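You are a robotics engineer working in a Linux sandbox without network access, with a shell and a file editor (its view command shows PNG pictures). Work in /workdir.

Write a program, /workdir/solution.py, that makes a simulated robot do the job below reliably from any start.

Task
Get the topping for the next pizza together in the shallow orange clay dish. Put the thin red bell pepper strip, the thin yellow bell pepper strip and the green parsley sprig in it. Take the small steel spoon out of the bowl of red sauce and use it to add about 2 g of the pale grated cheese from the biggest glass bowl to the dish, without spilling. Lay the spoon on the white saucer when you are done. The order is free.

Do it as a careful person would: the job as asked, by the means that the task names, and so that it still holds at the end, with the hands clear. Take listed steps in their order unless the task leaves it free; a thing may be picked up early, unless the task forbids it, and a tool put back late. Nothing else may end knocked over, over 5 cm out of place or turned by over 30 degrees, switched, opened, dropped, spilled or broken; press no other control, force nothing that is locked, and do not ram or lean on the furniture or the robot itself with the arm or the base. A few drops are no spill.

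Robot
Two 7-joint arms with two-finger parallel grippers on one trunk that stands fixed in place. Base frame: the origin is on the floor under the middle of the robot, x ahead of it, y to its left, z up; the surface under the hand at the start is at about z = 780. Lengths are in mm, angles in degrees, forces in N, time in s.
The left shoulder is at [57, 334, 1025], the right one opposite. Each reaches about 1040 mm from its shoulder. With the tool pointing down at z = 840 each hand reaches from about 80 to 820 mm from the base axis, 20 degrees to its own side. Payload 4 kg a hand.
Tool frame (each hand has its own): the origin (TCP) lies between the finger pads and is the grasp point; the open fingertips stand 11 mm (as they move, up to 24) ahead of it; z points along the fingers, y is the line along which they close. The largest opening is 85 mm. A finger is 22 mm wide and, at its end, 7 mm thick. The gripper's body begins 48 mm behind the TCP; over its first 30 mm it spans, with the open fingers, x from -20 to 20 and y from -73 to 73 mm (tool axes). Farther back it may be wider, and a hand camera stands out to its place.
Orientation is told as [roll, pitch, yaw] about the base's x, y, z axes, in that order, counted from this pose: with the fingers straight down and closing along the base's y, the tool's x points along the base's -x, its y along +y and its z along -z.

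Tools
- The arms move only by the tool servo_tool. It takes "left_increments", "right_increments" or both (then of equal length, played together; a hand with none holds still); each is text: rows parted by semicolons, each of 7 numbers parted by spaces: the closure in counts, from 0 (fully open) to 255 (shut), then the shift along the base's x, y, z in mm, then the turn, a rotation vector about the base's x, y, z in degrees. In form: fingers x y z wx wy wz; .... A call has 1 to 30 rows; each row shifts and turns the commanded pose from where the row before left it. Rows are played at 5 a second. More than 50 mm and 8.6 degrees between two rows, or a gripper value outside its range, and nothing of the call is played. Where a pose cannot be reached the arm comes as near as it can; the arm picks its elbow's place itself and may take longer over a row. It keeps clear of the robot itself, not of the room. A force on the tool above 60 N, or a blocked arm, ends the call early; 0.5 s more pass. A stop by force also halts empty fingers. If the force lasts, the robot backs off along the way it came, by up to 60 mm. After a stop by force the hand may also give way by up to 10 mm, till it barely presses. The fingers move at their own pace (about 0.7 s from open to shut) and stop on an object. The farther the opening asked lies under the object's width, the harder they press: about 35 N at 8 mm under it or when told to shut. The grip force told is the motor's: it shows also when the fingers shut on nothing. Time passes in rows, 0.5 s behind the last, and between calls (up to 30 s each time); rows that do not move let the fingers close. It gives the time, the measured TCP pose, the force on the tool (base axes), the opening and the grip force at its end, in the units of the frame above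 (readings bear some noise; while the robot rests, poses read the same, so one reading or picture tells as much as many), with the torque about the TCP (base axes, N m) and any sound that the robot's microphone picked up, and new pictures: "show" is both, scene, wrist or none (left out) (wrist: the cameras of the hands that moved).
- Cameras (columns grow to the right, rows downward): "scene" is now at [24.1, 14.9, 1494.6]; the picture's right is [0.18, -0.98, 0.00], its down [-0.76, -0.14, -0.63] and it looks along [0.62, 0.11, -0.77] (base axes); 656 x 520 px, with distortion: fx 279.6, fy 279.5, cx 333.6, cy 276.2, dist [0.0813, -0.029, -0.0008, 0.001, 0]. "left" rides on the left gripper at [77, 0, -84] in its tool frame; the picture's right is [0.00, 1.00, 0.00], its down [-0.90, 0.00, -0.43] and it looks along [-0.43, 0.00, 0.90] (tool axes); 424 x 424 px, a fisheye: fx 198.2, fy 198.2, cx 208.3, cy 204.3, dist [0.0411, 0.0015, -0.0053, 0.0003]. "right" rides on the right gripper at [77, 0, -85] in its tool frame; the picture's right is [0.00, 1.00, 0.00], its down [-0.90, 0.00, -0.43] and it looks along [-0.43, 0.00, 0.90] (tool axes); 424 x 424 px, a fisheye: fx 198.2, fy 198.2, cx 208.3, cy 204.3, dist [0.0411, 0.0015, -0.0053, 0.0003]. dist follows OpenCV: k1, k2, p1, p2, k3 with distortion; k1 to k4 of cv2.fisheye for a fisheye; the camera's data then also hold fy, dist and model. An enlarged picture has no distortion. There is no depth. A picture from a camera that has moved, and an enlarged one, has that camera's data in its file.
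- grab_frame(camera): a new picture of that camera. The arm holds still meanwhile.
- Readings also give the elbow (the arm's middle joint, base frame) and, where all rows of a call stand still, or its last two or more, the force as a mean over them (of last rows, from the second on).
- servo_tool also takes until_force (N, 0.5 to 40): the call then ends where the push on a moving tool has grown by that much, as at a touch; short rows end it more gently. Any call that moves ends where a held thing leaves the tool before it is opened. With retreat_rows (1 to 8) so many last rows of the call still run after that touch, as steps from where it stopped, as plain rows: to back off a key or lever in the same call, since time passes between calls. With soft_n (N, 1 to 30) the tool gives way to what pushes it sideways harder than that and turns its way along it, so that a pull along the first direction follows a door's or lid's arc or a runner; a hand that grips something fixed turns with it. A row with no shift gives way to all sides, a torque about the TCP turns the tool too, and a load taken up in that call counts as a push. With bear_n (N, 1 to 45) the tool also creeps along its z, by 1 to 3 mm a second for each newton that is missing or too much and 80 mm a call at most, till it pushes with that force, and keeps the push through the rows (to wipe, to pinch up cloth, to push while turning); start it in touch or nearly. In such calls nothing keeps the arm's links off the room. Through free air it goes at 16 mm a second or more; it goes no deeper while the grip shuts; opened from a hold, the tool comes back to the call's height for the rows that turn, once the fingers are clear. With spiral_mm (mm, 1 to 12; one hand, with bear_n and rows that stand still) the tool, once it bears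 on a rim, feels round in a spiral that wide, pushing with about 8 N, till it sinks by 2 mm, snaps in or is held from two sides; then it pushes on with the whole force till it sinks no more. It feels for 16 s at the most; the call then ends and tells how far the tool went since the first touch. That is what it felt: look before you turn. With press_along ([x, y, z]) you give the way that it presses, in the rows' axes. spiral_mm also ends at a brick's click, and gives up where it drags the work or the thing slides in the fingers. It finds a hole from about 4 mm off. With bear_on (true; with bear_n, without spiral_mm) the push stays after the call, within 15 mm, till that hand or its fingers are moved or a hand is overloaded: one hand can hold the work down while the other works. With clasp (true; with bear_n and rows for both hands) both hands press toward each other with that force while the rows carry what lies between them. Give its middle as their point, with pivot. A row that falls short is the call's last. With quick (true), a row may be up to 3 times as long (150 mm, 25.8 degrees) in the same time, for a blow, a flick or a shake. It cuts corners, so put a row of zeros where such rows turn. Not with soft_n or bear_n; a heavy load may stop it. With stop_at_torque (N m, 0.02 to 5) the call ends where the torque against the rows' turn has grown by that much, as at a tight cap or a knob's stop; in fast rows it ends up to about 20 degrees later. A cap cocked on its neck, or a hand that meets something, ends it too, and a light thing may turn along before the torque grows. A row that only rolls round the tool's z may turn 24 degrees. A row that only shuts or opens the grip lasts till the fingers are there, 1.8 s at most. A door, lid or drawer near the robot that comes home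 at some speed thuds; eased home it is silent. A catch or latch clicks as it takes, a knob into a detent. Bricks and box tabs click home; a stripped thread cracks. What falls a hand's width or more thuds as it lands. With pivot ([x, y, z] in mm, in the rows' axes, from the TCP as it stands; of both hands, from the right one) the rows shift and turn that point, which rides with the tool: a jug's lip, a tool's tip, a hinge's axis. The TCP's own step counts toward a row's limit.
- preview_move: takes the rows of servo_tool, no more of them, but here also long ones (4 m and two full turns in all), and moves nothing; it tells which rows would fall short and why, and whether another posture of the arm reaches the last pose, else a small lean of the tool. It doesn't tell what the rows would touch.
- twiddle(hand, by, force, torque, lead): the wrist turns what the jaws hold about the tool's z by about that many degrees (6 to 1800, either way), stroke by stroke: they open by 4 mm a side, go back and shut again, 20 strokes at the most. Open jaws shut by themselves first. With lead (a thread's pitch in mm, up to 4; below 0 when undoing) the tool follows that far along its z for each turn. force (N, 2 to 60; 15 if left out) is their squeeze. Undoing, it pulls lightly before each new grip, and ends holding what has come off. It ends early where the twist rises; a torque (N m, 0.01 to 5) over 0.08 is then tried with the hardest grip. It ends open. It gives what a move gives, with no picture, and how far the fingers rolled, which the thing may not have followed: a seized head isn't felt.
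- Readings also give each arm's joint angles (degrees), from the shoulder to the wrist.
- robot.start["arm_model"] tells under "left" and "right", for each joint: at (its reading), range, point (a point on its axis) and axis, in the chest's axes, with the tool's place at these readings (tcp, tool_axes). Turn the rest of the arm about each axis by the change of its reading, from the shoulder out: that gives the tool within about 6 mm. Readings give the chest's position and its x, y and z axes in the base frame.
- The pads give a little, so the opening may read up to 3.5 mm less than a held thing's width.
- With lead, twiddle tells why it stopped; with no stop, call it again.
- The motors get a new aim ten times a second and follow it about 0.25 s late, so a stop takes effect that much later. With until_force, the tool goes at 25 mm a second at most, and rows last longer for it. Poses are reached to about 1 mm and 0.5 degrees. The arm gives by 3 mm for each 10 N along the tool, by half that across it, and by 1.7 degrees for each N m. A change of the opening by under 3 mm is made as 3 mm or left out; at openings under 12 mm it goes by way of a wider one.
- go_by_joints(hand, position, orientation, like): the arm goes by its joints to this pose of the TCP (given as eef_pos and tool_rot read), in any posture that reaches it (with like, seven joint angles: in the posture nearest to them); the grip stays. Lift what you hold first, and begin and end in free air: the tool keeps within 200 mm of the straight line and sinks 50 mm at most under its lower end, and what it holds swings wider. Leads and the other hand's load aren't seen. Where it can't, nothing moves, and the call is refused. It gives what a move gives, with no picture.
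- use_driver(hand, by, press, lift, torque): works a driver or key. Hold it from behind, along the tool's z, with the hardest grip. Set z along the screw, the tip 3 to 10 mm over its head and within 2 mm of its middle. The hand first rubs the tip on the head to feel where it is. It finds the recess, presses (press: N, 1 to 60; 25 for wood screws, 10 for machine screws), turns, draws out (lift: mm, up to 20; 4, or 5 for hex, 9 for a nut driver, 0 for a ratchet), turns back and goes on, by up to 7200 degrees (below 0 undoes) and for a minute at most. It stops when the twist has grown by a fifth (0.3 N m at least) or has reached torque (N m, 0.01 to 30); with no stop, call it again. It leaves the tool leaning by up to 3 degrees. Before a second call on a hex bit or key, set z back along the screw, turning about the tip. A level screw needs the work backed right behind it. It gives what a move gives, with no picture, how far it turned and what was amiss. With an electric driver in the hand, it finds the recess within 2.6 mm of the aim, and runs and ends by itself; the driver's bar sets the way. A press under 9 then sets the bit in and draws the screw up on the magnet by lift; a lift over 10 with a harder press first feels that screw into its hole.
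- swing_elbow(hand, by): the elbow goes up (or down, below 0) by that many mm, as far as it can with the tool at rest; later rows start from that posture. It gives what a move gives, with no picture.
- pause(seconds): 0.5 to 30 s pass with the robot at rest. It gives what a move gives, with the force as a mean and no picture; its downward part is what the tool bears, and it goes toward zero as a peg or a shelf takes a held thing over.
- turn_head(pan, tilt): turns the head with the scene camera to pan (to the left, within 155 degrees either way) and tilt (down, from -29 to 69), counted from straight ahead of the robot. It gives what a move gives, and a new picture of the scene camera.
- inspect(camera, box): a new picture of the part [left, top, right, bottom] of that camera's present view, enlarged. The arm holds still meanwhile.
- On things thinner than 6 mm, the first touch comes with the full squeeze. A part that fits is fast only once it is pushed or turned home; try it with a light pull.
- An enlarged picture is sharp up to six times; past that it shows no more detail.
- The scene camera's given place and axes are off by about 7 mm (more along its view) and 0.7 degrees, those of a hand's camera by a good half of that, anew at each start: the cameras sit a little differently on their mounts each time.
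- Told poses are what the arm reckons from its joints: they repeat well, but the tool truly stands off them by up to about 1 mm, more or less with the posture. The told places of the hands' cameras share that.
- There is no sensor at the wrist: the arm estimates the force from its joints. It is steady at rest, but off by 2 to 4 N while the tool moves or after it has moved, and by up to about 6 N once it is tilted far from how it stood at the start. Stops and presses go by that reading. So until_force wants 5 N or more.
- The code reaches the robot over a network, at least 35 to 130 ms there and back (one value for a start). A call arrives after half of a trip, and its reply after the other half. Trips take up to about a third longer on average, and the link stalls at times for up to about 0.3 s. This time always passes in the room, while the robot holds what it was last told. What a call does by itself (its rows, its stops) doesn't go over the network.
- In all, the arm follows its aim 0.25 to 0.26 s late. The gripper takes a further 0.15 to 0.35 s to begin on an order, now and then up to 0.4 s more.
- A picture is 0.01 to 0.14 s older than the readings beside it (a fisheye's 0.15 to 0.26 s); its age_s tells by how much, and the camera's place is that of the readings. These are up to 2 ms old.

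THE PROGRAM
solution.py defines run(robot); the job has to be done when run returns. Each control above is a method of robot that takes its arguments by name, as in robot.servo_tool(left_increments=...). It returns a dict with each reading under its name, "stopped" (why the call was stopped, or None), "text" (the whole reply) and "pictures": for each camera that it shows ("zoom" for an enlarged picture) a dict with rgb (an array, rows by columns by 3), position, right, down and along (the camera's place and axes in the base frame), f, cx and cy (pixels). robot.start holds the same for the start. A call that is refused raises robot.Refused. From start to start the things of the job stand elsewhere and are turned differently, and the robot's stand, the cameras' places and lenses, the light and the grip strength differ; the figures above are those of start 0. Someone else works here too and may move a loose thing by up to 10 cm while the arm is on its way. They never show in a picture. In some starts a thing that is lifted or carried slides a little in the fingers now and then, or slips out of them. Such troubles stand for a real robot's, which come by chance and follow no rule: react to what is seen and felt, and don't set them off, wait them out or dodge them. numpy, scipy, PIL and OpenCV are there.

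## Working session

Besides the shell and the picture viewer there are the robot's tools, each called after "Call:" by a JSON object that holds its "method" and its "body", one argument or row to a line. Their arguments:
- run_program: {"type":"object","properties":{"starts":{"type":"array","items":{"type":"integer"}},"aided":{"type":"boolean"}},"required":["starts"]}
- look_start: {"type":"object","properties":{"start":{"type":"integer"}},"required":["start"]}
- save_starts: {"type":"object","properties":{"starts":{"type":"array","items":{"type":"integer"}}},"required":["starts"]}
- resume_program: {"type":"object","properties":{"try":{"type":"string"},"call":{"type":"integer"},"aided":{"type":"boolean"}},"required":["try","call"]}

Start 0 reads:
time_s: 0.0
left_eef_pos: [413.4, 201.1, 1080.1]
left_tool_rot: [0.0, 0.1, 0.1]
left_contact_force: [0.0, 0.0, 0.0]
left_ft_torque: [0.0, 0.0, 0.0]
left_grip_width: 85.2
left_grip_force: 0.0
left_joint angles: [-33.1, 27.9, -82.3, 88.7, 27.6, 87.7, 130.5]
left_elbow: [214.0, 444.1, 1400.0]
right_eef_pos: [500.6, -213.3, 1038.4]
right_tool_rot: [0.0, -0.2, 0.0]
right_contact_force: [0.0, 0.0, 0.0]
right_ft_torque: [0.0, 0.0, 0.0]
right_grip_width: 85.2
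right_grip_force: 0.0
right_joint angles: [-21.3, 32.8, -62.1, 80.9, 29.0, 83.2, 139.8]
right_elbow: [265.0, -419.0, 1380.9]
chest position: [-0.0, 0.0, 1024.9]
chest axes: [[1.0, -0.0002, 0.0], [0.0002, 1.0, 0.0], [0.0, 0.0, 1.0]]
head pan, tilt: [10.5, 50.7]
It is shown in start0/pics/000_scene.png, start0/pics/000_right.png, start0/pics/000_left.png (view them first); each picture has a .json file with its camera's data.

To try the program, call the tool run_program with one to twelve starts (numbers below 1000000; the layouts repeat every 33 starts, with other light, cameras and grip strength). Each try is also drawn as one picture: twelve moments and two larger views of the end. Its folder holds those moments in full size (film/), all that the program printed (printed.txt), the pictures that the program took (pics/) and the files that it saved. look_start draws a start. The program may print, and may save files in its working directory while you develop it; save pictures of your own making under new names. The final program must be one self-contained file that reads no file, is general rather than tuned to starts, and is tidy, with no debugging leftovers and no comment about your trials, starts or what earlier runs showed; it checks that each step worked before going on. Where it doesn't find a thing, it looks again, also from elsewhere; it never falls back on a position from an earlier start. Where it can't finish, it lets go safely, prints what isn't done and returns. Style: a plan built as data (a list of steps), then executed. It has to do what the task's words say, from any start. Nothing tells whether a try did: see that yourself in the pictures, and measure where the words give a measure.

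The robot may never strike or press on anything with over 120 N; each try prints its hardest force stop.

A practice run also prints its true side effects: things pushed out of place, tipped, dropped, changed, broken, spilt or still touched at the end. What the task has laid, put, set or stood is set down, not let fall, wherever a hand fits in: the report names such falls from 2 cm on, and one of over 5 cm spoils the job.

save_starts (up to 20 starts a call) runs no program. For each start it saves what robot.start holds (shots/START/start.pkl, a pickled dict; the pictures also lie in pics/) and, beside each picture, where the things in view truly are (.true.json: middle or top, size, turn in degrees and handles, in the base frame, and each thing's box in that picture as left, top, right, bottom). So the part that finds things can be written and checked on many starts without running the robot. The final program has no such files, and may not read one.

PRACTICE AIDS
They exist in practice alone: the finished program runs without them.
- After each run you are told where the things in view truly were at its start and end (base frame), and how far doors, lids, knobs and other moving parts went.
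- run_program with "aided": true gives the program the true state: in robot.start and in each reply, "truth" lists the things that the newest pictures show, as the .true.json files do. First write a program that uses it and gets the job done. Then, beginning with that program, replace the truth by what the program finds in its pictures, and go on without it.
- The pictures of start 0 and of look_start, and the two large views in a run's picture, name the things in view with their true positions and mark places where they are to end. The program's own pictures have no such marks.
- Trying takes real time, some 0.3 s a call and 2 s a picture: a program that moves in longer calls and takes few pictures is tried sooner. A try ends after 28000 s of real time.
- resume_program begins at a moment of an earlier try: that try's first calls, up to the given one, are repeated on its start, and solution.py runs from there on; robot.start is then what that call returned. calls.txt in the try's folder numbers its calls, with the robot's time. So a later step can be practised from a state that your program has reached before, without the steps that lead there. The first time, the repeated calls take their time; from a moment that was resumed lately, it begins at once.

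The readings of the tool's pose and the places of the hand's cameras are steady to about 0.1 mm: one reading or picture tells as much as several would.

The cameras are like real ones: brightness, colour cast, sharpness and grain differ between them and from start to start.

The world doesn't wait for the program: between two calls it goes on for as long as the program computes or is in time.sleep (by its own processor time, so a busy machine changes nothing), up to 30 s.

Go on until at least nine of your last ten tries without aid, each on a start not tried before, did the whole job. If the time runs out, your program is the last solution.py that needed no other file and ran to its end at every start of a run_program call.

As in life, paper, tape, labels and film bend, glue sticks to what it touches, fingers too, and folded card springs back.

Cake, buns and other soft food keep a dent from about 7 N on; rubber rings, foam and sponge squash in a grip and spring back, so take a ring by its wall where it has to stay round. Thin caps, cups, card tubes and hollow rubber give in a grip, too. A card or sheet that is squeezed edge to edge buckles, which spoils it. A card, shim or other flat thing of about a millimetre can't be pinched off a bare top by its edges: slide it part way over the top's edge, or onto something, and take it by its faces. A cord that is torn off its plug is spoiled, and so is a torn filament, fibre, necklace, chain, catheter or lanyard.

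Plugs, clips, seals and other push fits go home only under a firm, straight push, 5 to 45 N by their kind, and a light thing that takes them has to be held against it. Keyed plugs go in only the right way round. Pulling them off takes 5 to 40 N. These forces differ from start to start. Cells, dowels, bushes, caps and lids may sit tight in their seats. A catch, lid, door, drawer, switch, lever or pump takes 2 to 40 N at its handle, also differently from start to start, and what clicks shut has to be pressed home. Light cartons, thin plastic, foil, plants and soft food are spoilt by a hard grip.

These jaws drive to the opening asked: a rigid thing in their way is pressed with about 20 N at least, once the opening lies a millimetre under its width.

```bash
cd /workdir; ls -laR . | head -50; cat start0/pics/*.json; nproc; free -g; python3 -c "import cv2, scipy, numpy; print(cv2.__version__, scipy.__version__, numpy.__version__)"; pip list 2>/dev/null
```

```text
.:
total 16
drwxr-xr-x  4 agent agent 4096 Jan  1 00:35 .
drwxr-xr-x 22 root  root  4096 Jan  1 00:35 ..
drwxr-xr-x  2 agent agent 4096 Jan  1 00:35 pics
drwxr-xr-x  3 agent agent 4096 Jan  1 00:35 start0

./pics:
total 8
drwxr-xr-x 2 agent agent 4096 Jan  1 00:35 .
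drwxr-xr-x 4 agent agent 4096 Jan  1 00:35 ..

./start0:
total 12
drwxr-xr-x 3 agent agent 4096 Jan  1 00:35 .
drwxr-xr-x 4 agent agent 4096 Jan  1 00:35 ..
drwxr-xr-x 2 agent agent 4096 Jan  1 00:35 pics

./start0/pics:
total 1060
drwxr-xr-x 2 agent agent   4096 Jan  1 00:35 .
drwxr-xr-x 3 agent agent   4096 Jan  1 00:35 ..
-rw-r--r-- 1 agent agent    269 Jan  1  1970 000_left.json
-rw-r--r-- 1 agent agent 267584 Jan  1  1970 000_left.png
-rw-r--r-- 1 agent agent    270 Jan  1  1970 000_right.json
-rw-r--r-- 1 agent agent 270543 Jan  1  1970 000_right.png
-rw-r--r-- 1 agent agent    269 Jan  1  1970 000_scene.json
-rw-r--r-- 1 agent agent 519130 Jan  1  1970 000_scene.png
{"position": [336.1, 201.4, 1164.0], "right": [-0.0002, 1.0, -0.0005], "down": [0.9026, 0.0004, 0.4304], "along": [0.4304, -0.0003, -0.9026], "f": 198.2, "cx": 208.3, "cy": 204.3, "fy": 198.2, "dist": [0.0411, 0.0015, -0.0053, 0.0003], "model": "fisheye", "age_s": 0.2}{"position": [423.1, -212.0, 1123.4], "right": [0.0006, 1.0, -0.0015], "down": [0.9009, 0.0001, 0.4339], "along": [0.4339, -0.0016, -0.9009], "f": 198.2, "cx": 208.3, "cy": 204.3, "fy": 198.2, "dist": [0.0411, 0.0015, -0.0053, 0.0003], "model": "fisheye", "age_s": 0.19}{"position": [24.1, 14.9, 1494.6], "right": [0.1815, -0.9834, 0.0], "down": [-0.7613, -0.1405, -0.633], "along": [0.6225, 0.1149, -0.7742], "f": 279.6, "cx": 333.6, "cy": 276.2, "fy": 279.5, "dist": [0.0813, -0.029, -0.0008, 0.001, 0], "model": "radial", "age_s": 0.02}2
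               total        used        free      shared  buff/cache   available
Mem:               3           0           3           0           0           3
Swap:              0           0           0
4.12.0 1.16.1 2.3.5
```

View /workdir/start0/pics/000_scene.png

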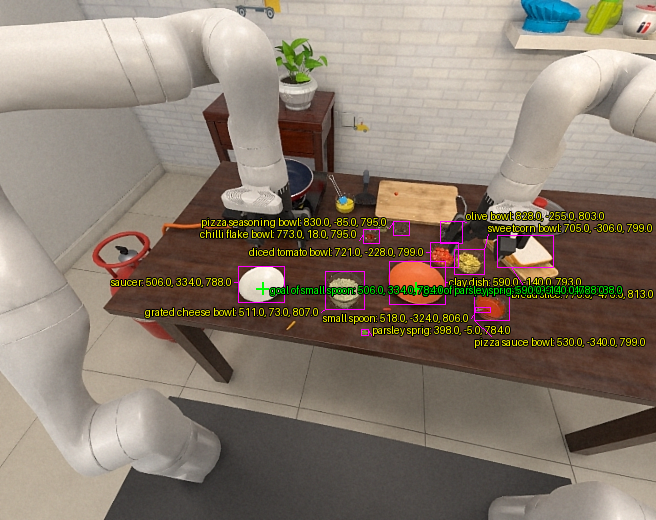

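View /workdir/start0/pics/000_right.png

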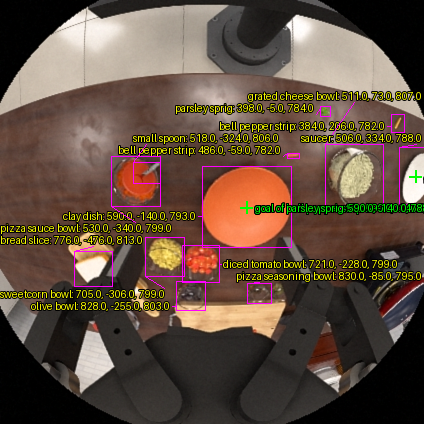

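View /workdir/start0/pics/000_left.png

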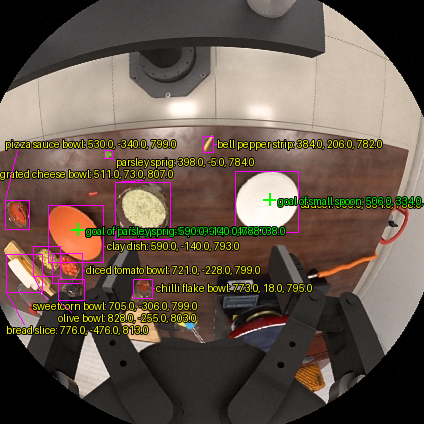

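Call:
{"method": "save_starts", "body": {
  "starts": [0,1,2,3,4,5,6,7,8,9,10,11,12,13,14,15,16,17,18,19]
}}

```text
shots/0: start.pkl, pics/000_scene.true.json, pics/000_right.true.json, pics/000_left.true.json
shots/1: start.pkl, pics/000_scene.true.json, pics/000_right.true.json, pics/000_left.true.json
shots/2: start.pkl, pics/000_scene.true.json, pics/000_right.true.json, pics/000_left.true.json
shots/3: start.pkl, pics/000_scene.true.json, pics/000_right.true.json, pics/000_left.true.json
shots/4: start.pkl, pics/000_scene.true.json, pics/000_right.true.json, pics/000_left.true.json
shots/5: start.pkl, pics/000_scene.true.json, pics/000_right.true.json, pics/000_left.true.json
shots/6: start.pkl, pics/000_scene.true.json, pics/000_right.true.json, pics/000_left.true.json
shots/7: start.pkl, pics/000_scene.true.json, pics/000_right.true.json, pics/000_left.true.json
shots/8: start.pkl, pics/000_scene.true.json, pics/000_right.true.json, pics/000_left.true.json
shots/9: start.pkl, pics/000_scene.true.json, pics/000_right.true.json, pics/000_left.true.json
shots/10: start.pkl, pics/000_scene.true.json, pics/000_right.true.json, pics/000_left.true.json
shots/11: start.pkl, pics/000_scene.true.json, pics/000_right.true.json, pics/000_left.true.json
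shots/12: start.pkl, pics/000_scene.true.json, pics/000_right.true.json, pics/000_left.true.json
shots/13: start.pkl, pics/000_scene.true.json, pics/000_right.true.json, pics/000_left.true.json
shots/14: start.pkl, pics/000_scene.true.json, pics/000_right.true.json, pics/000_left.true.json
shots/15: start.pkl, pics/000_scene.true.json, pics/000_right.true.json, pics/000_left.true.json
shots/16: start.pkl, pics/000_scene.true.json, pics/000_right.true.json, pics/000_left.true.json
shots/17: start.pkl, pics/000_scene.true.json, pics/000_right.true.json, pics/000_left.true.json
shots/18: start.pkl, pics/000_scene.true.json, pics/000_right.true.json, pics/000_left.true.json
shots/19: start.pkl, pics/000_scene.true.json, pics/000_right.true.json, pics/000_left.true.json
```

```bash
cd /workdir; ls -R shots | head -40; cat shots/0/pics/*true.json
```

```text
shots:
0
1
10
11
12
13
14
15
16
17
18
19
2
3
4
5
6
7
8
9

shots/0:
pics
start.pkl

shots/0/pics:
000_left.json
000_left.png
000_left.true.json
000_right.json
000_right.png
000_right.true.json
000_scene.json
000_scene.png
000_scene.true.json

shots/1:
pics
start.pkl
{"time_s": 0.0, "things": [{"name": "bell pepper strip", "centre": [384.0, 206.0, 782.0], "size": [32.0, 6.0, 5.0], "yaw": -28.0, "tilt": 0, "foot_top_z": [780.0, 785.0], "box": [203, 136, 213, 152]}, {"name": "clay dish", "centre": [590.0, -140.0, 793.0], "size": [168.0, 164.0, 26.0], "yaw": -90.0, "tilt": 0, "foot_top_z": [780.0, 806.0], "box": [48, 205, 103, 262]}, {"name": "bell pepper strip", "centre": [486.0, -59.0, 782.0], "size": [23.0, 6.0, 5.0], "yaw": 100.0, "tilt": 0, "foot_top_z": [780.0, 785.0]}, {"name": "parsley sprig", "centre": [398.0, -5.0, 784.0], "size": [16.0, 18.0, 8.0], "yaw": -61.0, "tilt": 0, "foot_top_z": [780.0, 788.0], "box": [104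, 150, 112, 158]}, {"name": "small spoon", "centre": [518.0, -324.0, 806.0], "size": [96.0, 24.0, 12.0], "yaw": 126.0, "tilt": 24, "foot_top_z": [781.0, 831.0]}, {"name": "grated cheese bowl", "centre": [511.0, 73.0, 807.0], "size": [111.0, 108.0, 53.0], "yaw": -55.0, "tilt": 0, "foot_top_z": [780.0, 833.0], "box": [115, 182, 170, 239]}, {"name": "saucer", "top": [506.0, 334.0, 784.0], "size": [69.0, 69.0], "yaw": 150.0}, {"name": "pizza sauce bowl", "centre": [530.0, -340.0, 799.0], "size": [86.0, 84.0, 38.0], "yaw": 90.0, "tilt": 0, "foot_top_z": [780.0, 818.0], "box": [5, 200, 29, 229]}, {"name": "diced tomato bowl", "centre": [721.0, -228.0, 799.0], "size": [78.0, 77.0, 38.0], "yaw": -90.0, "tilt": 0, "foot_top_z": [780.0, 818.0], "box": [52, 253, 82, 283]}, {"name": "sweetcorn bowl", "centre": [705.0, -306.0, 799.0], "size": [78.0, 77.0, 38.0], "yaw": -90.0, "tilt": 0, "foot_top_z": [780.0, 818.0], "box": [33, 246, 60, 276]}, {"name": "saucer", "centre": [506.0, 334.0, 788.0], "size": [140.0, 136.0, 17.0], "yaw": 150.0, "tilt": 0, "foot_top_z": [780.0, 797.0], "box": [235, 171, 298, 232]}, {"name": "olive bowl", "centre": [828.0, -255.0, 803.0], "size": [68.0, 66.0, 46.0], "yaw": -90.0, "tilt": 0, "foot_top_z": [780.0, 826.0], "box": [58, 279, 84, 300]}, {"name": "pizza seasoning bowl", "centre": [830.0, -85.0, 795.0], "size": [57.0, 56.0, 30.0], "yaw": -90.0, "tilt": 0, "foot_top_z": [780.0, 810.0]}, {"name": "chilli flake bowl", "centre": [773.0, 18.0, 795.0], "size": [57.0, 56.0, 30.0], "yaw": -90.0, "tilt": 0, "foot_top_z": [780.0, 810.0], "box": [133, 279, 152, 298]}, {"name": "bread slice", "centre": [776.0, -476.0, 813.0], "corners": [[853.0, -501.0, 813.0], [810.0, -402.0, 815.0], [701.0, -453.0, 814.0], [742.0, -548.0, 812.0]], "top_z": 821.0, "box": [6, 254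, 42, 292]}]}{"time_s": 0.0, "things": [{"name": "bell pepper strip", "centre": [384.0, 206.0, 782.0], "size": [32.0, 6.0, 5.0], "yaw": -28.0, "tilt": 0, "foot_top_z": [780.0, 785.0], "box": [391, 114, 404, 132]}, {"name": "clay dish", "centre": [590.0, -140.0, 793.0], "size": [168.0, 164.0, 26.0], "yaw": -90.0, "tilt": 0, "foot_top_z": [780.0, 806.0], "box": [202, 166, 291, 247]}, {"name": "bell pepper strip", "centre": [486.0, -59.0, 782.0], "size": [23.0, 6.0, 5.0], "yaw": 100.0, "tilt": 0, "foot_top_z": [780.0, 785.0], "box": [287, 153, 299, 158]}, {"name": "parsley sprig", "centre": [398.0, -5.0, 784.0], "size": [16.0, 18.0, 8.0], "yaw": -61.0, "tilt": 0, "foot_top_z": [780.0, 788.0], "box": [320, 106, 330, 116]}, {"name": "small spoon", "centre": [518.0, -324.0, 806.0], "size": [96.0, 24.0, 12.0], "yaw": 126.0, "tilt": 24, "foot_top_z": [781.0, 831.0], "box": [133, 162, 160, 183]}, {"name": "grated cheese bowl", "centre": [511.0, 73.0, 807.0], "size": [111.0, 108.0, 53.0], "yaw": -55.0, "tilt": 0, "foot_top_z": [780.0, 833.0], "box": [325, 144, 383, 208]}, {"name": "saucer", "top": [506.0, 334.0, 784.0], "size": [69.0, 69.0], "yaw": 150.0}, {"name": "pizza sauce bowl", "centre": [530.0, -340.0, 799.0], "size": [86.0, 84.0, 38.0], "yaw": 90.0, "tilt": 0, "foot_top_z": [780.0, 818.0], "box": [111, 156, 160, 206]}, {"name": "diced tomato bowl", "centre": [721.0, -228.0, 799.0], "size": [78.0, 77.0, 38.0], "yaw": -90.0, "tilt": 0, "foot_top_z": [780.0, 818.0], "box": [182, 245, 219, 282]}, {"name": "sweetcorn bowl", "centre": [705.0, -306.0, 799.0], "size": [78.0, 77.0, 38.0], "yaw": -90.0, "tilt": 0, "foot_top_z": [780.0, 818.0], "box": [145, 237, 184, 276]}, {"name": "saucer", "centre": [506.0, 334.0, 788.0], "size": [140.0, 136.0, 17.0], "yaw": 150.0, "tilt": 0, "foot_top_z":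 [780.0, 797.0], "box": [399, 147, 433, 204]}, {"name": "olive bowl", "centre": [828.0, -255.0, 803.0], "size": [68.0, 66.0, 46.0], "yaw": -90.0, "tilt": 0, "foot_top_z": [780.0, 826.0], "box": [176, 281, 205, 310]}, {"name": "pizza seasoning bowl", "centre": [830.0, -85.0, 795.0], "size": [57.0, 56.0, 30.0], "yaw": -90.0, "tilt": 0, "foot_top_z": [780.0, 810.0], "box": [247, 283, 271, 303]}, {"name": "chilli flake bowl", "centre": [773.0, 18.0, 795.0], "size": [57.0, 56.0, 30.0], "yaw": -90.0, "tilt": 0, "foot_top_z": [780.0, 810.0]}, {"name": "bread slice", "centre": [776.0, -476.0, 813.0], "corners": [[853.0, -501.0, 813.0], [810.0, -402.0, 815.0], [701.0, -453.0, 814.0], [742.0, -548.0, 812.0]], "top_z": 821.0, "box": [74, 251, 112, 286]}]}{"time_s": 0.0, "things": [{"name": "bell pepper strip", "centre": [384.0, 206.0, 782.0], "size": [32.0, 6.0, 5.0], "yaw": -28.0, "tilt": 0, "foot_top_z": [780.0, 785.0]}, {"name": "clay dish", "centre": [590.0, -140.0, 793.0], "size": [168.0, 164.0, 26.0], "yaw": -90.0, "tilt": 0, "foot_top_z": [780.0, 806.0], "box": [389, 261, 445, 304]}, {"name": "bell pepper strip", "centre": [486.0, -59.0, 782.0], "size": [23.0, 6.0, 5.0], "yaw": 100.0, "tilt": 0, "foot_top_z": [780.0, 785.0]}, {"name": "parsley sprig", "centre": [398.0, -5.0, 784.0], "size": [16.0, 18.0, 8.0], "yaw": -61.0, "tilt": 0, "foot_top_z": [780.0, 788.0], "box": [361, 329, 368, 335]}, {"name": "small spoon", "centre": [518.0, -324.0, 806.0], "size": [96.0, 24.0, 12.0], "yaw": 126.0, "tilt": 24, "foot_top_z": [781.0, 831.0], "box": [475, 307, 490, 312]}, {"name": "grated cheese bowl", "centre": [511.0, 73.0, 807.0], "size": [111.0, 108.0, 53.0], "yaw": -55.0, "tilt": 0, "foot_top_z": [780.0, 833.0], "box": [325, 271, 364, 309]}, {"name": "saucer", "top": [506.0, 334.0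, 784.0], "size": [69.0, 69.0], "yaw": 150.0}, {"name": "pizza sauce bowl", "centre": [530.0, -340.0, 799.0], "size": [86.0, 84.0, 38.0], "yaw": 90.0, "tilt": 0, "foot_top_z": [780.0, 818.0], "box": [474, 292, 509, 320]}, {"name": "diced tomato bowl", "centre": [721.0, -228.0, 799.0], "size": [78.0, 77.0, 38.0], "yaw": -90.0, "tilt": 0, "foot_top_z": [780.0, 818.0], "box": [430, 242, 458, 267]}, {"name": "sweetcorn bowl", "centre": [705.0, -306.0, 799.0], "size": [78.0, 77.0, 38.0], "yaw": -90.0, "tilt": 0, "foot_top_z": [780.0, 818.0], "box": [454, 249, 484, 274]}, {"name": "saucer", "centre": [506.0, 334.0, 788.0], "size": [140.0, 136.0, 17.0], "yaw": 150.0, "tilt": 0, "foot_top_z": [780.0, 797.0], "box": [238, 266, 284, 302]}, {"name": "olive bowl", "centre": [828.0, -255.0, 803.0], "size": [68.0, 66.0, 46.0], "yaw": -90.0, "tilt": 0, "foot_top_z": [780.0, 826.0], "box": [440, 221, 462, 243]}, {"name": "pizza seasoning bowl", "centre": [830.0, -85.0, 795.0], "size": [57.0, 56.0, 30.0], "yaw": -90.0, "tilt": 0, "foot_top_z": [780.0, 810.0], "box": [393, 221, 409, 235]}, {"name": "chilli flake bowl", "centre": [773.0, 18.0, 795.0], "size": [57.0, 56.0, 30.0], "yaw": -90.0, "tilt": 0, "foot_top_z": [780.0, 810.0], "box": [363, 229, 379, 243]}, {"name": "bread slice", "centre": [776.0, -476.0, 813.0], "corners": [[853.0, -501.0, 813.0], [810.0, -402.0, 815.0], [701.0, -453.0, 814.0], [742.0, -548.0, 812.0]], "top_z": 821.0, "box": [497, 235, 553, 267]}]}
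```

```bash
cd /workdir; cat > summ.py <<'E'
import json,glob,pickle,numpy as np
for s in range(20):
    T={}
    for c in ['scene','left','right']:
        for t in json.load(open(f'shots/{s}/pics/000_{c}.true.json'))['things']:
            if 'centre' in t: T[(t['name'],tuple(t['centre']))]=t
    st=pickle.load(open(f'shots/{s}/start.pkl','rb'))
    print('==',s,st['left_eef_pos'],st['right_eef_pos'],st.get('chest position'),st.get('head pan, tilt'))
    for (n,c),t in sorted(T.items()):
        if n in('bell pepper strip','clay dish','parsley sprig','small spoon','grated cheese bowl','saucer','pizza sauce bowl'):
            print('  ',n,[int(x) for x in c],[int(x) for x in t['size']],t['yaw'],t['tilt'],t['foot_top_z'])
E
python3 summ.py | head -90; python3 -c "
import pickle
st=pickle.load(open('shots/0/start.pkl','rb'))
for k,v in st.items():
    if k!='pictures': print(k,repr(v))
print({k:(v if k!='rgb' else v.shape) for k,v in st['pictures']['left'].items()})
"
```

```text
== 0 [413.4, 201.1, 1080.1] [500.6, -213.3, 1038.4] [-0.0, 0.0, 1024.9] [10.5, 50.7]
   bell pepper strip [384, 206, 782] [32, 6, 5] -28.0 0 [780.0, 785.0]
   bell pepper strip [486, -59, 782] [23, 6, 5] 100.0 0 [780.0, 785.0]
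   clay dish [590, -140, 793] [168, 164, 26] -90.0 0 [780.0, 806.0]
   grated cheese bowl [511, 73, 807] [111, 108, 53] -55.0 0 [780.0, 833.0]
   parsley sprig [398, -5, 784] [16, 18, 8] -61.0 0 [780.0, 788.0]
   pizza sauce bowl [530, -340, 799] [86, 84, 38] 90.0 0 [780.0, 818.0]
   saucer [506, 334, 788] [140, 136, 17] 150.0 0 [780.0, 797.0]
   small spoon [518, -324, 806] [96, 24, 12] 126.0 24 [781.0, 831.0]
== 1 [442.7, 124.2, 1037.9] [418.2, -192.4, 1106.6] [-0.2, -0.0, 1024.6] [-3.4, 51.7]
   bell pepper strip [427, 167, 782] [32, 6, 5] -54.0 0 [780.0, 785.0]
   clay dish [590, -90, 793] [168, 164, 26] -90.0 0 [780.0, 806.0]
   grated cheese bowl [543, 85, 807] [111, 108, 53] 29.0 0 [780.0, 833.0]
   parsley sprig [376, -378, 784] [16, 18, 8] 85.0 0 [780.0, 788.0]
   pizza sauce bowl [530, -290, 799] [86, 84, 38] 90.0 0 [780.0, 818.0]
   saucer [593, 351, 788] [140, 136, 17] -158.0 0 [780.0, 797.0]
   small spoon [518, -274, 806] [96, 24, 12] 126.0 24 [781.0, 831.0]
== 2 [421.4, 184.0, 1103.7] [463.6, -283.3, 1078.6] [0.1, 0.1, 1024.7] [-2.8, 57.1]
   bell pepper strip [368, -265, 782] [23, 6, 5] 72.0 0 [780.0, 785.0]
   bell pepper strip [546, 175, 782] [32, 6, 5] -69.0 0 [780.0, 785.0]
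   clay dish [576, -133, 793] [168, 164, 26] 1.0 0 [780.0, 806.0]
   grated cheese bowl [604, 85, 807] [111, 108, 53] -84.0 0 [780.0, 833.0]
   parsley sprig [390, -73, 784] [16, 18, 8] 133.0 0 [780.0, 788.0]
   pizza sauce bowl [530, -340, 799] [86, 84, 38] 90.0 0 [780.0, 818.0]
   saucer [548, 376, 788] [140, 136, 17] 111.0 0 [780.0, 797.0]
   small spoon [518, -324, 806] [96, 24, 12] 126.0 24 [781.0, 831.0]
== 3 [374.3, 27.2, 1044.4] [458.3, -293.0, 1080.3] [-0.2, 0.1, 1024.8] [-12.0, 55.7]
   bell pepper strip [384, -79, 782] [32, 6, 5] -46.0 0 [780.0, 785.0]
   bell pepper strip [390, -300, 782] [23, 6, 5] -91.0 0 [780.0, 785.0]
   clay dish [540, -140, 793] [168, 164, 26] -90.0 0 [780.0, 806.0]
   grated cheese bowl [462, 107, 807] [111, 108, 53] -136.0 0 [780.0, 833.0]
   parsley sprig [409, -398, 784] [16, 18, 8] 177.0 0 [780.0, 788.0]
   pizza sauce bowl [480, -340, 799] [86, 84, 38] 90.0 0 [780.0, 818.0]
   saucer [502, 292, 788] [140, 136, 17] -155.0 0 [780.0, 797.0]
   small spoon [468, -324, 806] [96, 24, 12] 126.0 24 [781.0, 831.0]
== 4 [441.5, 127.7, 1071.3] [522.9, -379.5, 1038.5] [-0.0, -0.3, 1024.9] [-0.5, 47.4]
   bell pepper strip [440, -44, 782] [23, 6, 5] 68.0 0 [780.0, 785.0]
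   clay dish [640, -140, 793] [168, 164, 26] -90.0 0 [780.0, 806.0]
   grated cheese bowl [579, 46, 807] [111, 108, 53] -93.0 0 [780.0, 833.0]
   parsley sprig [513, -439, 784] [16, 18, 8] 106.0 0 [780.0, 788.0]
   pizza sauce bowl [580, -340, 799] [86, 84, 38] 90.0 0 [780.0, 818.0]
   saucer [535, 317, 788] [140, 136, 17] -4.0 0 [780.0, 797.0]
   small spoon [568, -324, 806] [96, 24, 12] 126.0 24 [781.0, 831.0]
== 5 [441.9, 128.1, 1100.6] [479.4, -256.2, 1061.1] [-0.1, -0.2, 1024.8] [10.7, 62.4]
   bell pepper strip [363, -85, 782] [23, 6, 5] 178.0 0 [780.0, 785.0]
   clay dish [528, -110, 793] [168, 164, 26] -91.0 0 [780.0, 806.0]
   grated cheese bowl [546, 86, 807] [111, 108, 53] 39.0 0 [780.0, 833.0]
   parsley sprig [320, -266, 784] [16, 18, 8] -150.0 0 [780.0, 788.0]
   pizza sauce bowl [480, -290, 799] [86, 84, 38] 90.0 0 [780.0, 818.0]
   saucer [408, 289, 788] [140, 136, 17] 77.0 0 [780.0, 797.0]
   small spoon [468, -274, 806] [96, 24, 12] 126.0 24 [781.0, 831.0]
== 6 [451.0, 88.3, 1057.4] [494.3, -227.4, 1044.5] [0.1, -0.0, 1024.8] [-11.8, 55.4]
   bell pepper strip [399, 124, 782] [23, 6, 5] -156.0 0 [780.0, 785.0]
   bell pepper strip [412, 222, 782] [32, 6, 5] 74.0 0 [780.0, 785.0]
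   clay dish [473, -159, 793] [168, 164, 26] 18.0 0 [780.0, 806.0]
   grated cheese bowl [593, 35, 807] [111, 108, 53] 43.0 0 [780.0, 833.0]
   parsley sprig [379, -381, 784] [16, 18, 8] 146.0 0 [780.0, 788.0]
   pizza sauce bowl [530, -340, 799] [86, 84, 38] 90.0 0 [780.0, 818.0]
   saucer [570, 236, 788] [140, 136, 17] 135.0 0 [780.0, 797.0]
   small spoon [518, -324, 806] [96, 24, 12] 126.0 24 [781.0, 831.0]
== 7 [430.3, 162.0, 1066.1] [414.2, -199.7, 1111.8] [-0.1, -0.1, 1024.8] [-2.9, 55.9]
   clay dish [640, -40, 793] [168, 164, 26] -90.0 0 [780.0, 806.0]
   grated cheese bowl [667, 147, 807] [111, 108, 53] -51.0 0 [780.0, 833.0]
   pizza sauce bowl [580, -240, 799] [86, 84, 38] 90.0 0 [780.0, 818.0]
   saucer [473, 367, 788] [140, 136, 17] 12.0 0 [780.0, 797.0]
   small spoon [568, -224, 806] [96, 24, 12] 126.0 24 [781.0, 831.0]
== 8 [438.8, 136.9, 1049.9] [479.4, -255.2, 1038.6] [-0.1, -0.0, 1024.7] [-5.1, 65.7]
   bell pepper strip [462, 123, 782] [32, 6, 5] -152.0 0 [780.0, 785.0]
   clay dish [496, -144, 793] [168, 164, 26] 6.0 0 [780.0, 806.0]
   grated cheese bowl [575, 112, 807] [111, 108, 53] -38.0 0 [780.0, 833.0]
   parsley sprig [363, -53, 784] [16, 18, 8] 71.0 0 [780.0, 788.0]
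   pizza sauce bowl [530, -340, 799] [86, 84, 38] 90.0 0 [780.0, 818.0]
   saucer [532, 389, 788] [140, 136, 17] 142.0 0 [780.0, 797.0]
   small spoon [518, -324, 806] [96, 24, 12] 126.0 24 [781.0, 831.0]
== 9 [465.1, 280.6, 1036.4] [444.2, -117.6, 1036.4] [0.2, -0.0, 1024.9] [5.8, 61.1]
   bell pepper strip [416, 318, 782] [32, 6, 5] 20.0 0 [780.0, 785.0]
   clay dish [640, -40, 793] [168, 164, 26] -90.0 0 [780.0, 806.0]
   grated cheese bowl [607, 231, 807] [111, 108, 53] -141.0 0 [780.0, 833.0]
   parsley sprig [632, 78, 784] [16, 18, 8] 127.0 0 [780.0, 788.0]
   pizza sauce bowl [580, -240, 799] [86, 84, 38] 90.0 0 [780.0, 818.0]
   saucer [543, 392, 788] [140, 136, 17] 3.0 0 [780.0, 797.0]
   small spoon [568, -224, 806] [96, 24, 12] 126.0 24 [781.0, 831.0]
== 10 [426.3, 171.0, 1112.4] [479.5, -257.1, 1065.6] [0.0, 0.1, 1024.7] [4.3, 55.4]
   clay dish [629, -159, 793] [168, 164, 26] 176.0 0 [780.0, 806.0]
   grated cheese bowl [506, 66, 807] [111, 108, 53] -157.0 0 [780.0, 833.0]
   parsley sprig [450, -321, 784] [16, 18, 8] 11.0 0 [780.0, 788.0]
   pizza sauce bowl [580, -340, 799] [86, 84, 38] 90.0 0 [780.0, 818.0]
   saucer [567, 344, 788] [140, 136, 17] 161.0 0 [780.0, 797.0]
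   small spoon [568, -324, 806] [96, 24, 12] 126.0 24 [781.0, 831.0]
== 11 [414.7, 198.6, 1108.9] [518.2, -163.7, 1020.3] [0.0, 0.1, 1024.8] [14.2, 58.6]
stopped None
text 'time_s: 0.0\nleft_eef_pos: [413.4, 201.1, 1080.1]\nleft_tool_rot: [0.0, 0.1, 0.1]\nleft_contact_force: [0.0, 0.0, 0.0]\nleft_ft_torque: [0.0, 0.0, 0.0]\nleft_grip_width: 85.2\nleft_grip_force: 0.0\nleft_joint angles: [-33.1, 27.9, -82.3, 88.7, 27.6, 87.7, 130.5]\nleft_elbow: [214.0, 444.1, 1400.0]\nright_eef_pos: [500.6, -213.3, 1038.4]\nright_tool_rot: [0.0, -0.2, 0.0]\nright_contact_force: [0.0, 0.0, 0.0]\nright_ft_torque: [0.0, 0.0, 0.0]\nright_grip_width: 85.2\nright_grip_force: 0.0\nright_joint angles: [-21.3, 32.8, -62.1, 80.9, 29.0, 83.2, 139.8]\nright_elbow: [265.0, -419.0, 1380.9]\nchest position: [-0.0, 0.0, 1024.9]\nchest axes: [[1.0, -0.0002, 0.0], [0.0002, 1.0, 0.0], [0.0, 0.0, 1.0]]\nhead pan, tilt: [10.5, 50.7]'
time_s 0.0
left_eef_pos [413.4, 201.1, 1080.1]
left_tool_rot [0.0, 0.1, 0.1]
left_contact_force [0.0, 0.0, 0.0]
left_ft_torque [0.0, 0.0, 0.0]
left_grip_width 85.2
left_grip_force 0.0
left_joint angles [-33.1, 27.9, -82.3, 88.7, 27.6, 87.7, 130.5]
left_elbow [214.0, 444.1, 1400.0]
right_eef_pos [500.6, -213.3, 1038.4]
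right_tool_rot [0.0, -0.2, 0.0]
right_contact_force [0.0, 0.0, 0.0]
right_ft_torque [0.0, 0.0, 0.0]
right_grip_width 85.2
right_grip_force 0.0
right_joint angles [-21.3, 32.8, -62.1, 80.9, 29.0, 83.2, 139.8]
right_elbow [265.0, -419.0, 1380.9]
chest position [-0.0, 0.0, 1024.9]
chest axes [[1.0, -0.0002, 0.0], [0.0002, 1.0, 0.0], [0.0, 0.0, 1.0]]
head pan, tilt [10.5, 50.7]
arm_model {'left': {'at': [-33.14, 27.86, -82.35, 88.68, 27.59, 87.69, 130.46], 'range': [[-175.0, 175.0], [-126.0, 126.0], [-175.0, 175.0], [2.0, 145.0], [-175.0, 175.0], [-117.0, 117.0], [-175.0, 175.0]], 'point': [[60.0, 330.0, -128.4], [57.1, 334.5, 0.0], [135.9, 393.6, 186.0], [214.0, 443.6, 374.9], [345.1, 281.5, 369.2], [413.8, 201.0, 364.8], [413.4, 201.0, 197.3]], 'axis': [[0.0, 0.0, -1.0], [-0.5467, 0.8373, 0.0], [0.3913, 0.2555, 0.8841], [0.6609, 0.5905, -0.4631], [0.6493, -0.7594, -0.0418], [0.76, 0.6499, -0.0004], [-0.0012, 0.0008, -1.0]], 'slides': [False, False, False, False, False, False, False], 'tcp': [413.3, 201.1, 55.3], 'tool_axes': [[-1.0, -0.0013, 0.0012], [-0.0013, 1.0, 0.0008], [-0.0012, 0.0008, -1.0]]}, 'right': {'at': [-21.31, 32.82, -62.13, 80.85, 28.95, 83.2, 139.81], 'range': [[-175.0, 175.0], [-126.0, 126.0], [-175.0, 175.0], [2.0, 145.0], [-175.0, 175.0], [-117.0, 117.0], [-175.0, 175.0]], 'point': [[60.0, -330.0, -128.4], [58.0, -335.0, 0.0], [162.0, -382.4, 176.8], [264.9, -419.3, 356.7], [419.7, -281.3, 335.4], [499.9, -213.2, 323.1], [500.3, -213.1, 155.6]], 'axis': [[0.0, 0.0, 1.0], [0.3634, 0.9316, 0.0], [-0.5049, 0.197, -0.8404], [-0.5223, 0.7054, 0.4791], [-0.7588, -0.6409, 0.1165], [-0.6454, 0.7638, -0.0019], [-0.0027, 0.0002, 1.0]], 'slides': [False, False, False, False, False, False, False], 'tcp': [500.6, -213.2, 13.6], 'tool_axes': [[-1.0, -0.0002, -0.0027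], [-0.0002, 1.0, -0.0002], [0.0027, -0.0002, -1.0]]}}
{'position': array([ 336.1,  201.4, 1164. ]), 'right': array([-2.e-04,  1.e+00, -5.e-04]), 'down': array([9.026e-01, 4.000e-04, 4.304e-01]), 'along': array([ 4.304e-01, -3.000e-04, -9.026e-01]), 'f': 198.2, 'cx': 208.3, 'cy': 204.3, 'fy': 198.2, 'dist': array([ 0.0411,  0.0015, -0.0053,  0.0003]), 'model': 'fisheye', 'age_s': 0.2, 'rgb': (424, 424, 3)}Exception ignored on flushing sys.stdout:
BrokenPipeError: [Errno 32] Broken pipe
```

```bash
cd /workdir; python3 summ.py | tail -n +90; python3 - <<'E'
from PIL import Image
ims=[Image.open(f'shots/{s}/pics/000_scene.png') for s in range(1,7)]
W=Image.new('RGB',(656*3,520*2))
for i,m in enumerate(ims): W.paste(m,((i%3)*656,(i//3)*520))
W.save('/tmp/m.png')
E
```

```text
== 11 [414.7, 198.6, 1108.9] [518.2, -163.7, 1020.3] [0.0, 0.1, 1024.8] [14.2, 58.6]
   bell pepper strip [386, -37, 782] [23, 6, 5] 123.0 0 [780.0, 785.0]
   bell pepper strip [460, 29, 782] [32, 6, 5] -139.0 0 [780.0, 785.0]
   clay dish [590, -40, 793] [168, 164, 26] -90.0 0 [780.0, 806.0]
   grated cheese bowl [480, 265, 807] [111, 108, 53] 93.0 0 [780.0, 833.0]
   parsley sprig [574, 102, 784] [16, 18, 8] -30.0 0 [780.0, 788.0]
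   pizza sauce bowl [530, -240, 799] [86, 84, 38] 90.0 0 [780.0, 818.0]
   small spoon [518, -224, 806] [96, 24, 12] 126.0 24 [781.0, 831.0]
== 12 [446.5, 110.5, 1075.3] [469.1, -274.6, 1069.5] [0.0, -0.0, 1024.6] [8.5, 62.9]
   bell pepper strip [326, 74, 782] [32, 6, 5] 74.0 0 [780.0, 785.0]
   bell pepper strip [382, -232, 782] [23, 6, 5] -168.0 0 [780.0, 785.0]
   clay dish [540, -140, 793] [168, 164, 26] -90.0 0 [780.0, 806.0]
   grated cheese bowl [473, 71, 807] [111, 108, 53] -44.0 0 [780.0, 833.0]
   parsley sprig [426, -238, 784] [16, 18, 8] 19.0 0 [780.0, 788.0]
   pizza sauce bowl [480, -340, 799] [86, 84, 38] 90.0 0 [780.0, 818.0]
   saucer [389, 375, 788] [140, 136, 17] 77.0 0 [780.0, 797.0]
   small spoon [468, -324, 806] [96, 24, 12] 126.0 24 [781.0, 831.0]
== 13 [445.2, 112.4, 1102.6] [457.7, -292.4, 1044.2] [0.0, -0.1, 1024.7] [-6.4, 54.8]
   bell pepper strip [384, -130, 782] [23, 6, 5] 83.0 0 [780.0, 785.0]
   bell pepper strip [524, 216, 782] [32, 6, 5] -12.0 0 [780.0, 785.0]
   clay dish [590, -140, 793] [168, 164, 26] -90.0 0 [780.0, 806.0]
   grated cheese bowl [534, 35, 807] [111, 108, 53] -165.0 0 [780.0, 833.0]
   parsley sprig [455, -315, 784] [16, 18, 8] 36.0 0 [780.0, 788.0]
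   pizza sauce bowl [530, -340, 799] [86, 84, 38] 90.0 0 [780.0, 818.0]
   saucer [493, 382, 788] [140, 136, 17] 64.0 0 [780.0, 797.0]
   small spoon [518, -324, 806] [96, 24, 12] 126.0 24 [781.0, 831.0]
== 14 [376.0, 16.1, 1025.0] [435.7, -324.8, 1111.7] [0.1, -0.0, 1025.0] [-4.6, 49.4]
   bell pepper strip [335, -212, 782] [32, 6, 5] -165.0 0 [780.0, 785.0]
   bell pepper strip [336, -281, 782] [23, 6, 5] -55.0 0 [780.0, 785.0]
   clay dish [540, -140, 793] [168, 164, 26] -90.0 0 [780.0, 806.0]
   grated cheese bowl [569, 111, 807] [111, 108, 53] 53.0 0 [780.0, 833.0]
   parsley sprig [401, -358, 784] [16, 18, 8] 156.0 0 [780.0, 788.0]
   pizza sauce bowl [480, -340, 799] [86, 84, 38] 90.0 0 [780.0, 818.0]
   saucer [471, 350, 788] [140, 136, 17] 168.0 0 [780.0, 797.0]
   small spoon [468, -324, 806] [96, 24, 12] 126.0 24 [781.0, 831.0]
== 15 [428.9, 165.4, 1077.5] [468.1, -276.0, 1035.3] [-0.2, -0.2, 1024.8] [1.2, 49.4]
   bell pepper strip [313, -7, 782] [32, 6, 5] 171.0 0 [780.0, 785.0]
   bell pepper strip [430, 6, 782] [23, 6, 5] -152.0 0 [780.0, 785.0]
   clay dish [565, -72, 793] [168, 164, 26] -73.0 0 [780.0, 806.0]
   grated cheese bowl [463, 151, 807] [111, 108, 53] 107.0 0 [780.0, 833.0]
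   parsley sprig [367, -334, 784] [16, 18, 8] 128.0 0 [780.0, 788.0]
   pizza sauce bowl [480, -340, 799] [86, 84, 38] 90.0 0 [780.0, 818.0]
   saucer [413, 329, 788] [140, 136, 17] 127.0 0 [780.0, 797.0]
   small spoon [468, -324, 806] [96, 24, 12] 126.0 24 [781.0, 831.0]
== 16 [408.8, 209.9, 1102.5] [493.9, -227.6, 1062.3] [-0.1, 0.0, 1024.9] [0.8, 53.4]
   bell pepper strip [481, -5, 782] [32, 6, 5] -152.0 0 [780.0, 785.0]
   clay dish [640, -90, 793] [168, 164, 26] -90.0 0 [780.0, 806.0]
   grated cheese bowl [652, 172, 807] [111, 108, 53] -107.0 0 [780.0, 833.0]
   parsley sprig [425, -125, 784] [16, 18, 8] -60.0 0 [780.0, 788.0]
   pizza sauce bowl [580, -290, 799] [86, 84, 38] 90.0 0 [780.0, 818.0]
   saucer [543, 355, 788] [140, 136, 17] 67.0 0 [780.0, 797.0]
   small spoon [568, -274, 806] [96, 24, 12] 126.0 24 [781.0, 831.0]
== 17 [453.0, 300.4, 1072.2] [439.5, -135.1, 1080.8] [0.0, -0.1, 1024.9] [11.2, 49.2]
   bell pepper strip [435, -1, 782] [32, 6, 5] -16.0 0 [780.0, 785.0]
   clay dish [590, -40, 793] [168, 164, 26] -90.0 0 [780.0, 806.0]
   grated cheese bowl [593, 189, 807] [111, 108, 53] -19.0 0 [780.0, 833.0]
   parsley sprig [565, 75, 784] [16, 18, 8] 47.0 0 [780.0, 788.0]
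   pizza sauce bowl [530, -240, 799] [86, 84, 38] 90.0 0 [780.0, 818.0]
   saucer [560, 354, 788] [140, 136, 17] 95.0 0 [780.0, 797.0]
   small spoon [518, -224, 806] [96, 24, 12] 126.0 24 [781.0, 831.0]
== 18 [443.3, 119.6, 1121.3] [414.1, -199.3, 1115.9] [-0.2, -0.2, 1024.8] [5.2, 53.7]
   bell pepper strip [373, 222, 782] [32, 6, 5] -170.0 0 [780.0, 785.0]
   bell pepper strip [485, -191, 782] [23, 6, 5] 68.0 0 [780.0, 785.0]
   clay dish [590, -90, 793] [168, 164, 26] -90.0 0 [780.0, 806.0]
   grated cheese bowl [526, 85, 807] [111, 108, 53] 4.0 0 [780.0, 833.0]
   parsley sprig [618, -257, 784] [16, 18, 8] -38.0 0 [780.0, 788.0]
   pizza sauce bowl [530, -290, 799] [86, 84, 38] 90.0 0 [780.0, 818.0]
   saucer [589, 356, 788] [140, 136, 17] 82.0 0 [780.0, 797.0]
   small spoon [518, -274, 806] [96, 24, 12] 126.0 24 [781.0, 831.0]
== 19 [434.8, 148.8, 1064.9] [460.6, -289.1, 1097.7] [-0.1, 0.1, 1024.7] [3.2, 51.9]
   bell pepper strip [388, -58, 782] [32, 6, 5] -102.0 0 [780.0, 785.0]
   bell pepper strip [403, 36, 782] [23, 6, 5] -154.0 0 [780.0, 785.0]
   clay dish [590, -90, 793] [168, 164, 26] -90.0 0 [780.0, 806.0]
   grated cheese bowl [616, 153, 807] [111, 108, 53] -98.0 0 [780.0, 833.0]
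   parsley sprig [398, -382, 784] [16, 18, 8] 1.0 0 [780.0, 788.0]
   pizza sauce bowl [530, -290, 799] [86, 84, 38] 90.0 0 [780.0, 818.0]
   saucer [475, 416, 788] [140, 136, 17] -133.0 0 [780.0, 797.0]
   small spoon [518, -274, 806] [96, 24, 12] 126.0 24 [781.0, 831.0]
```

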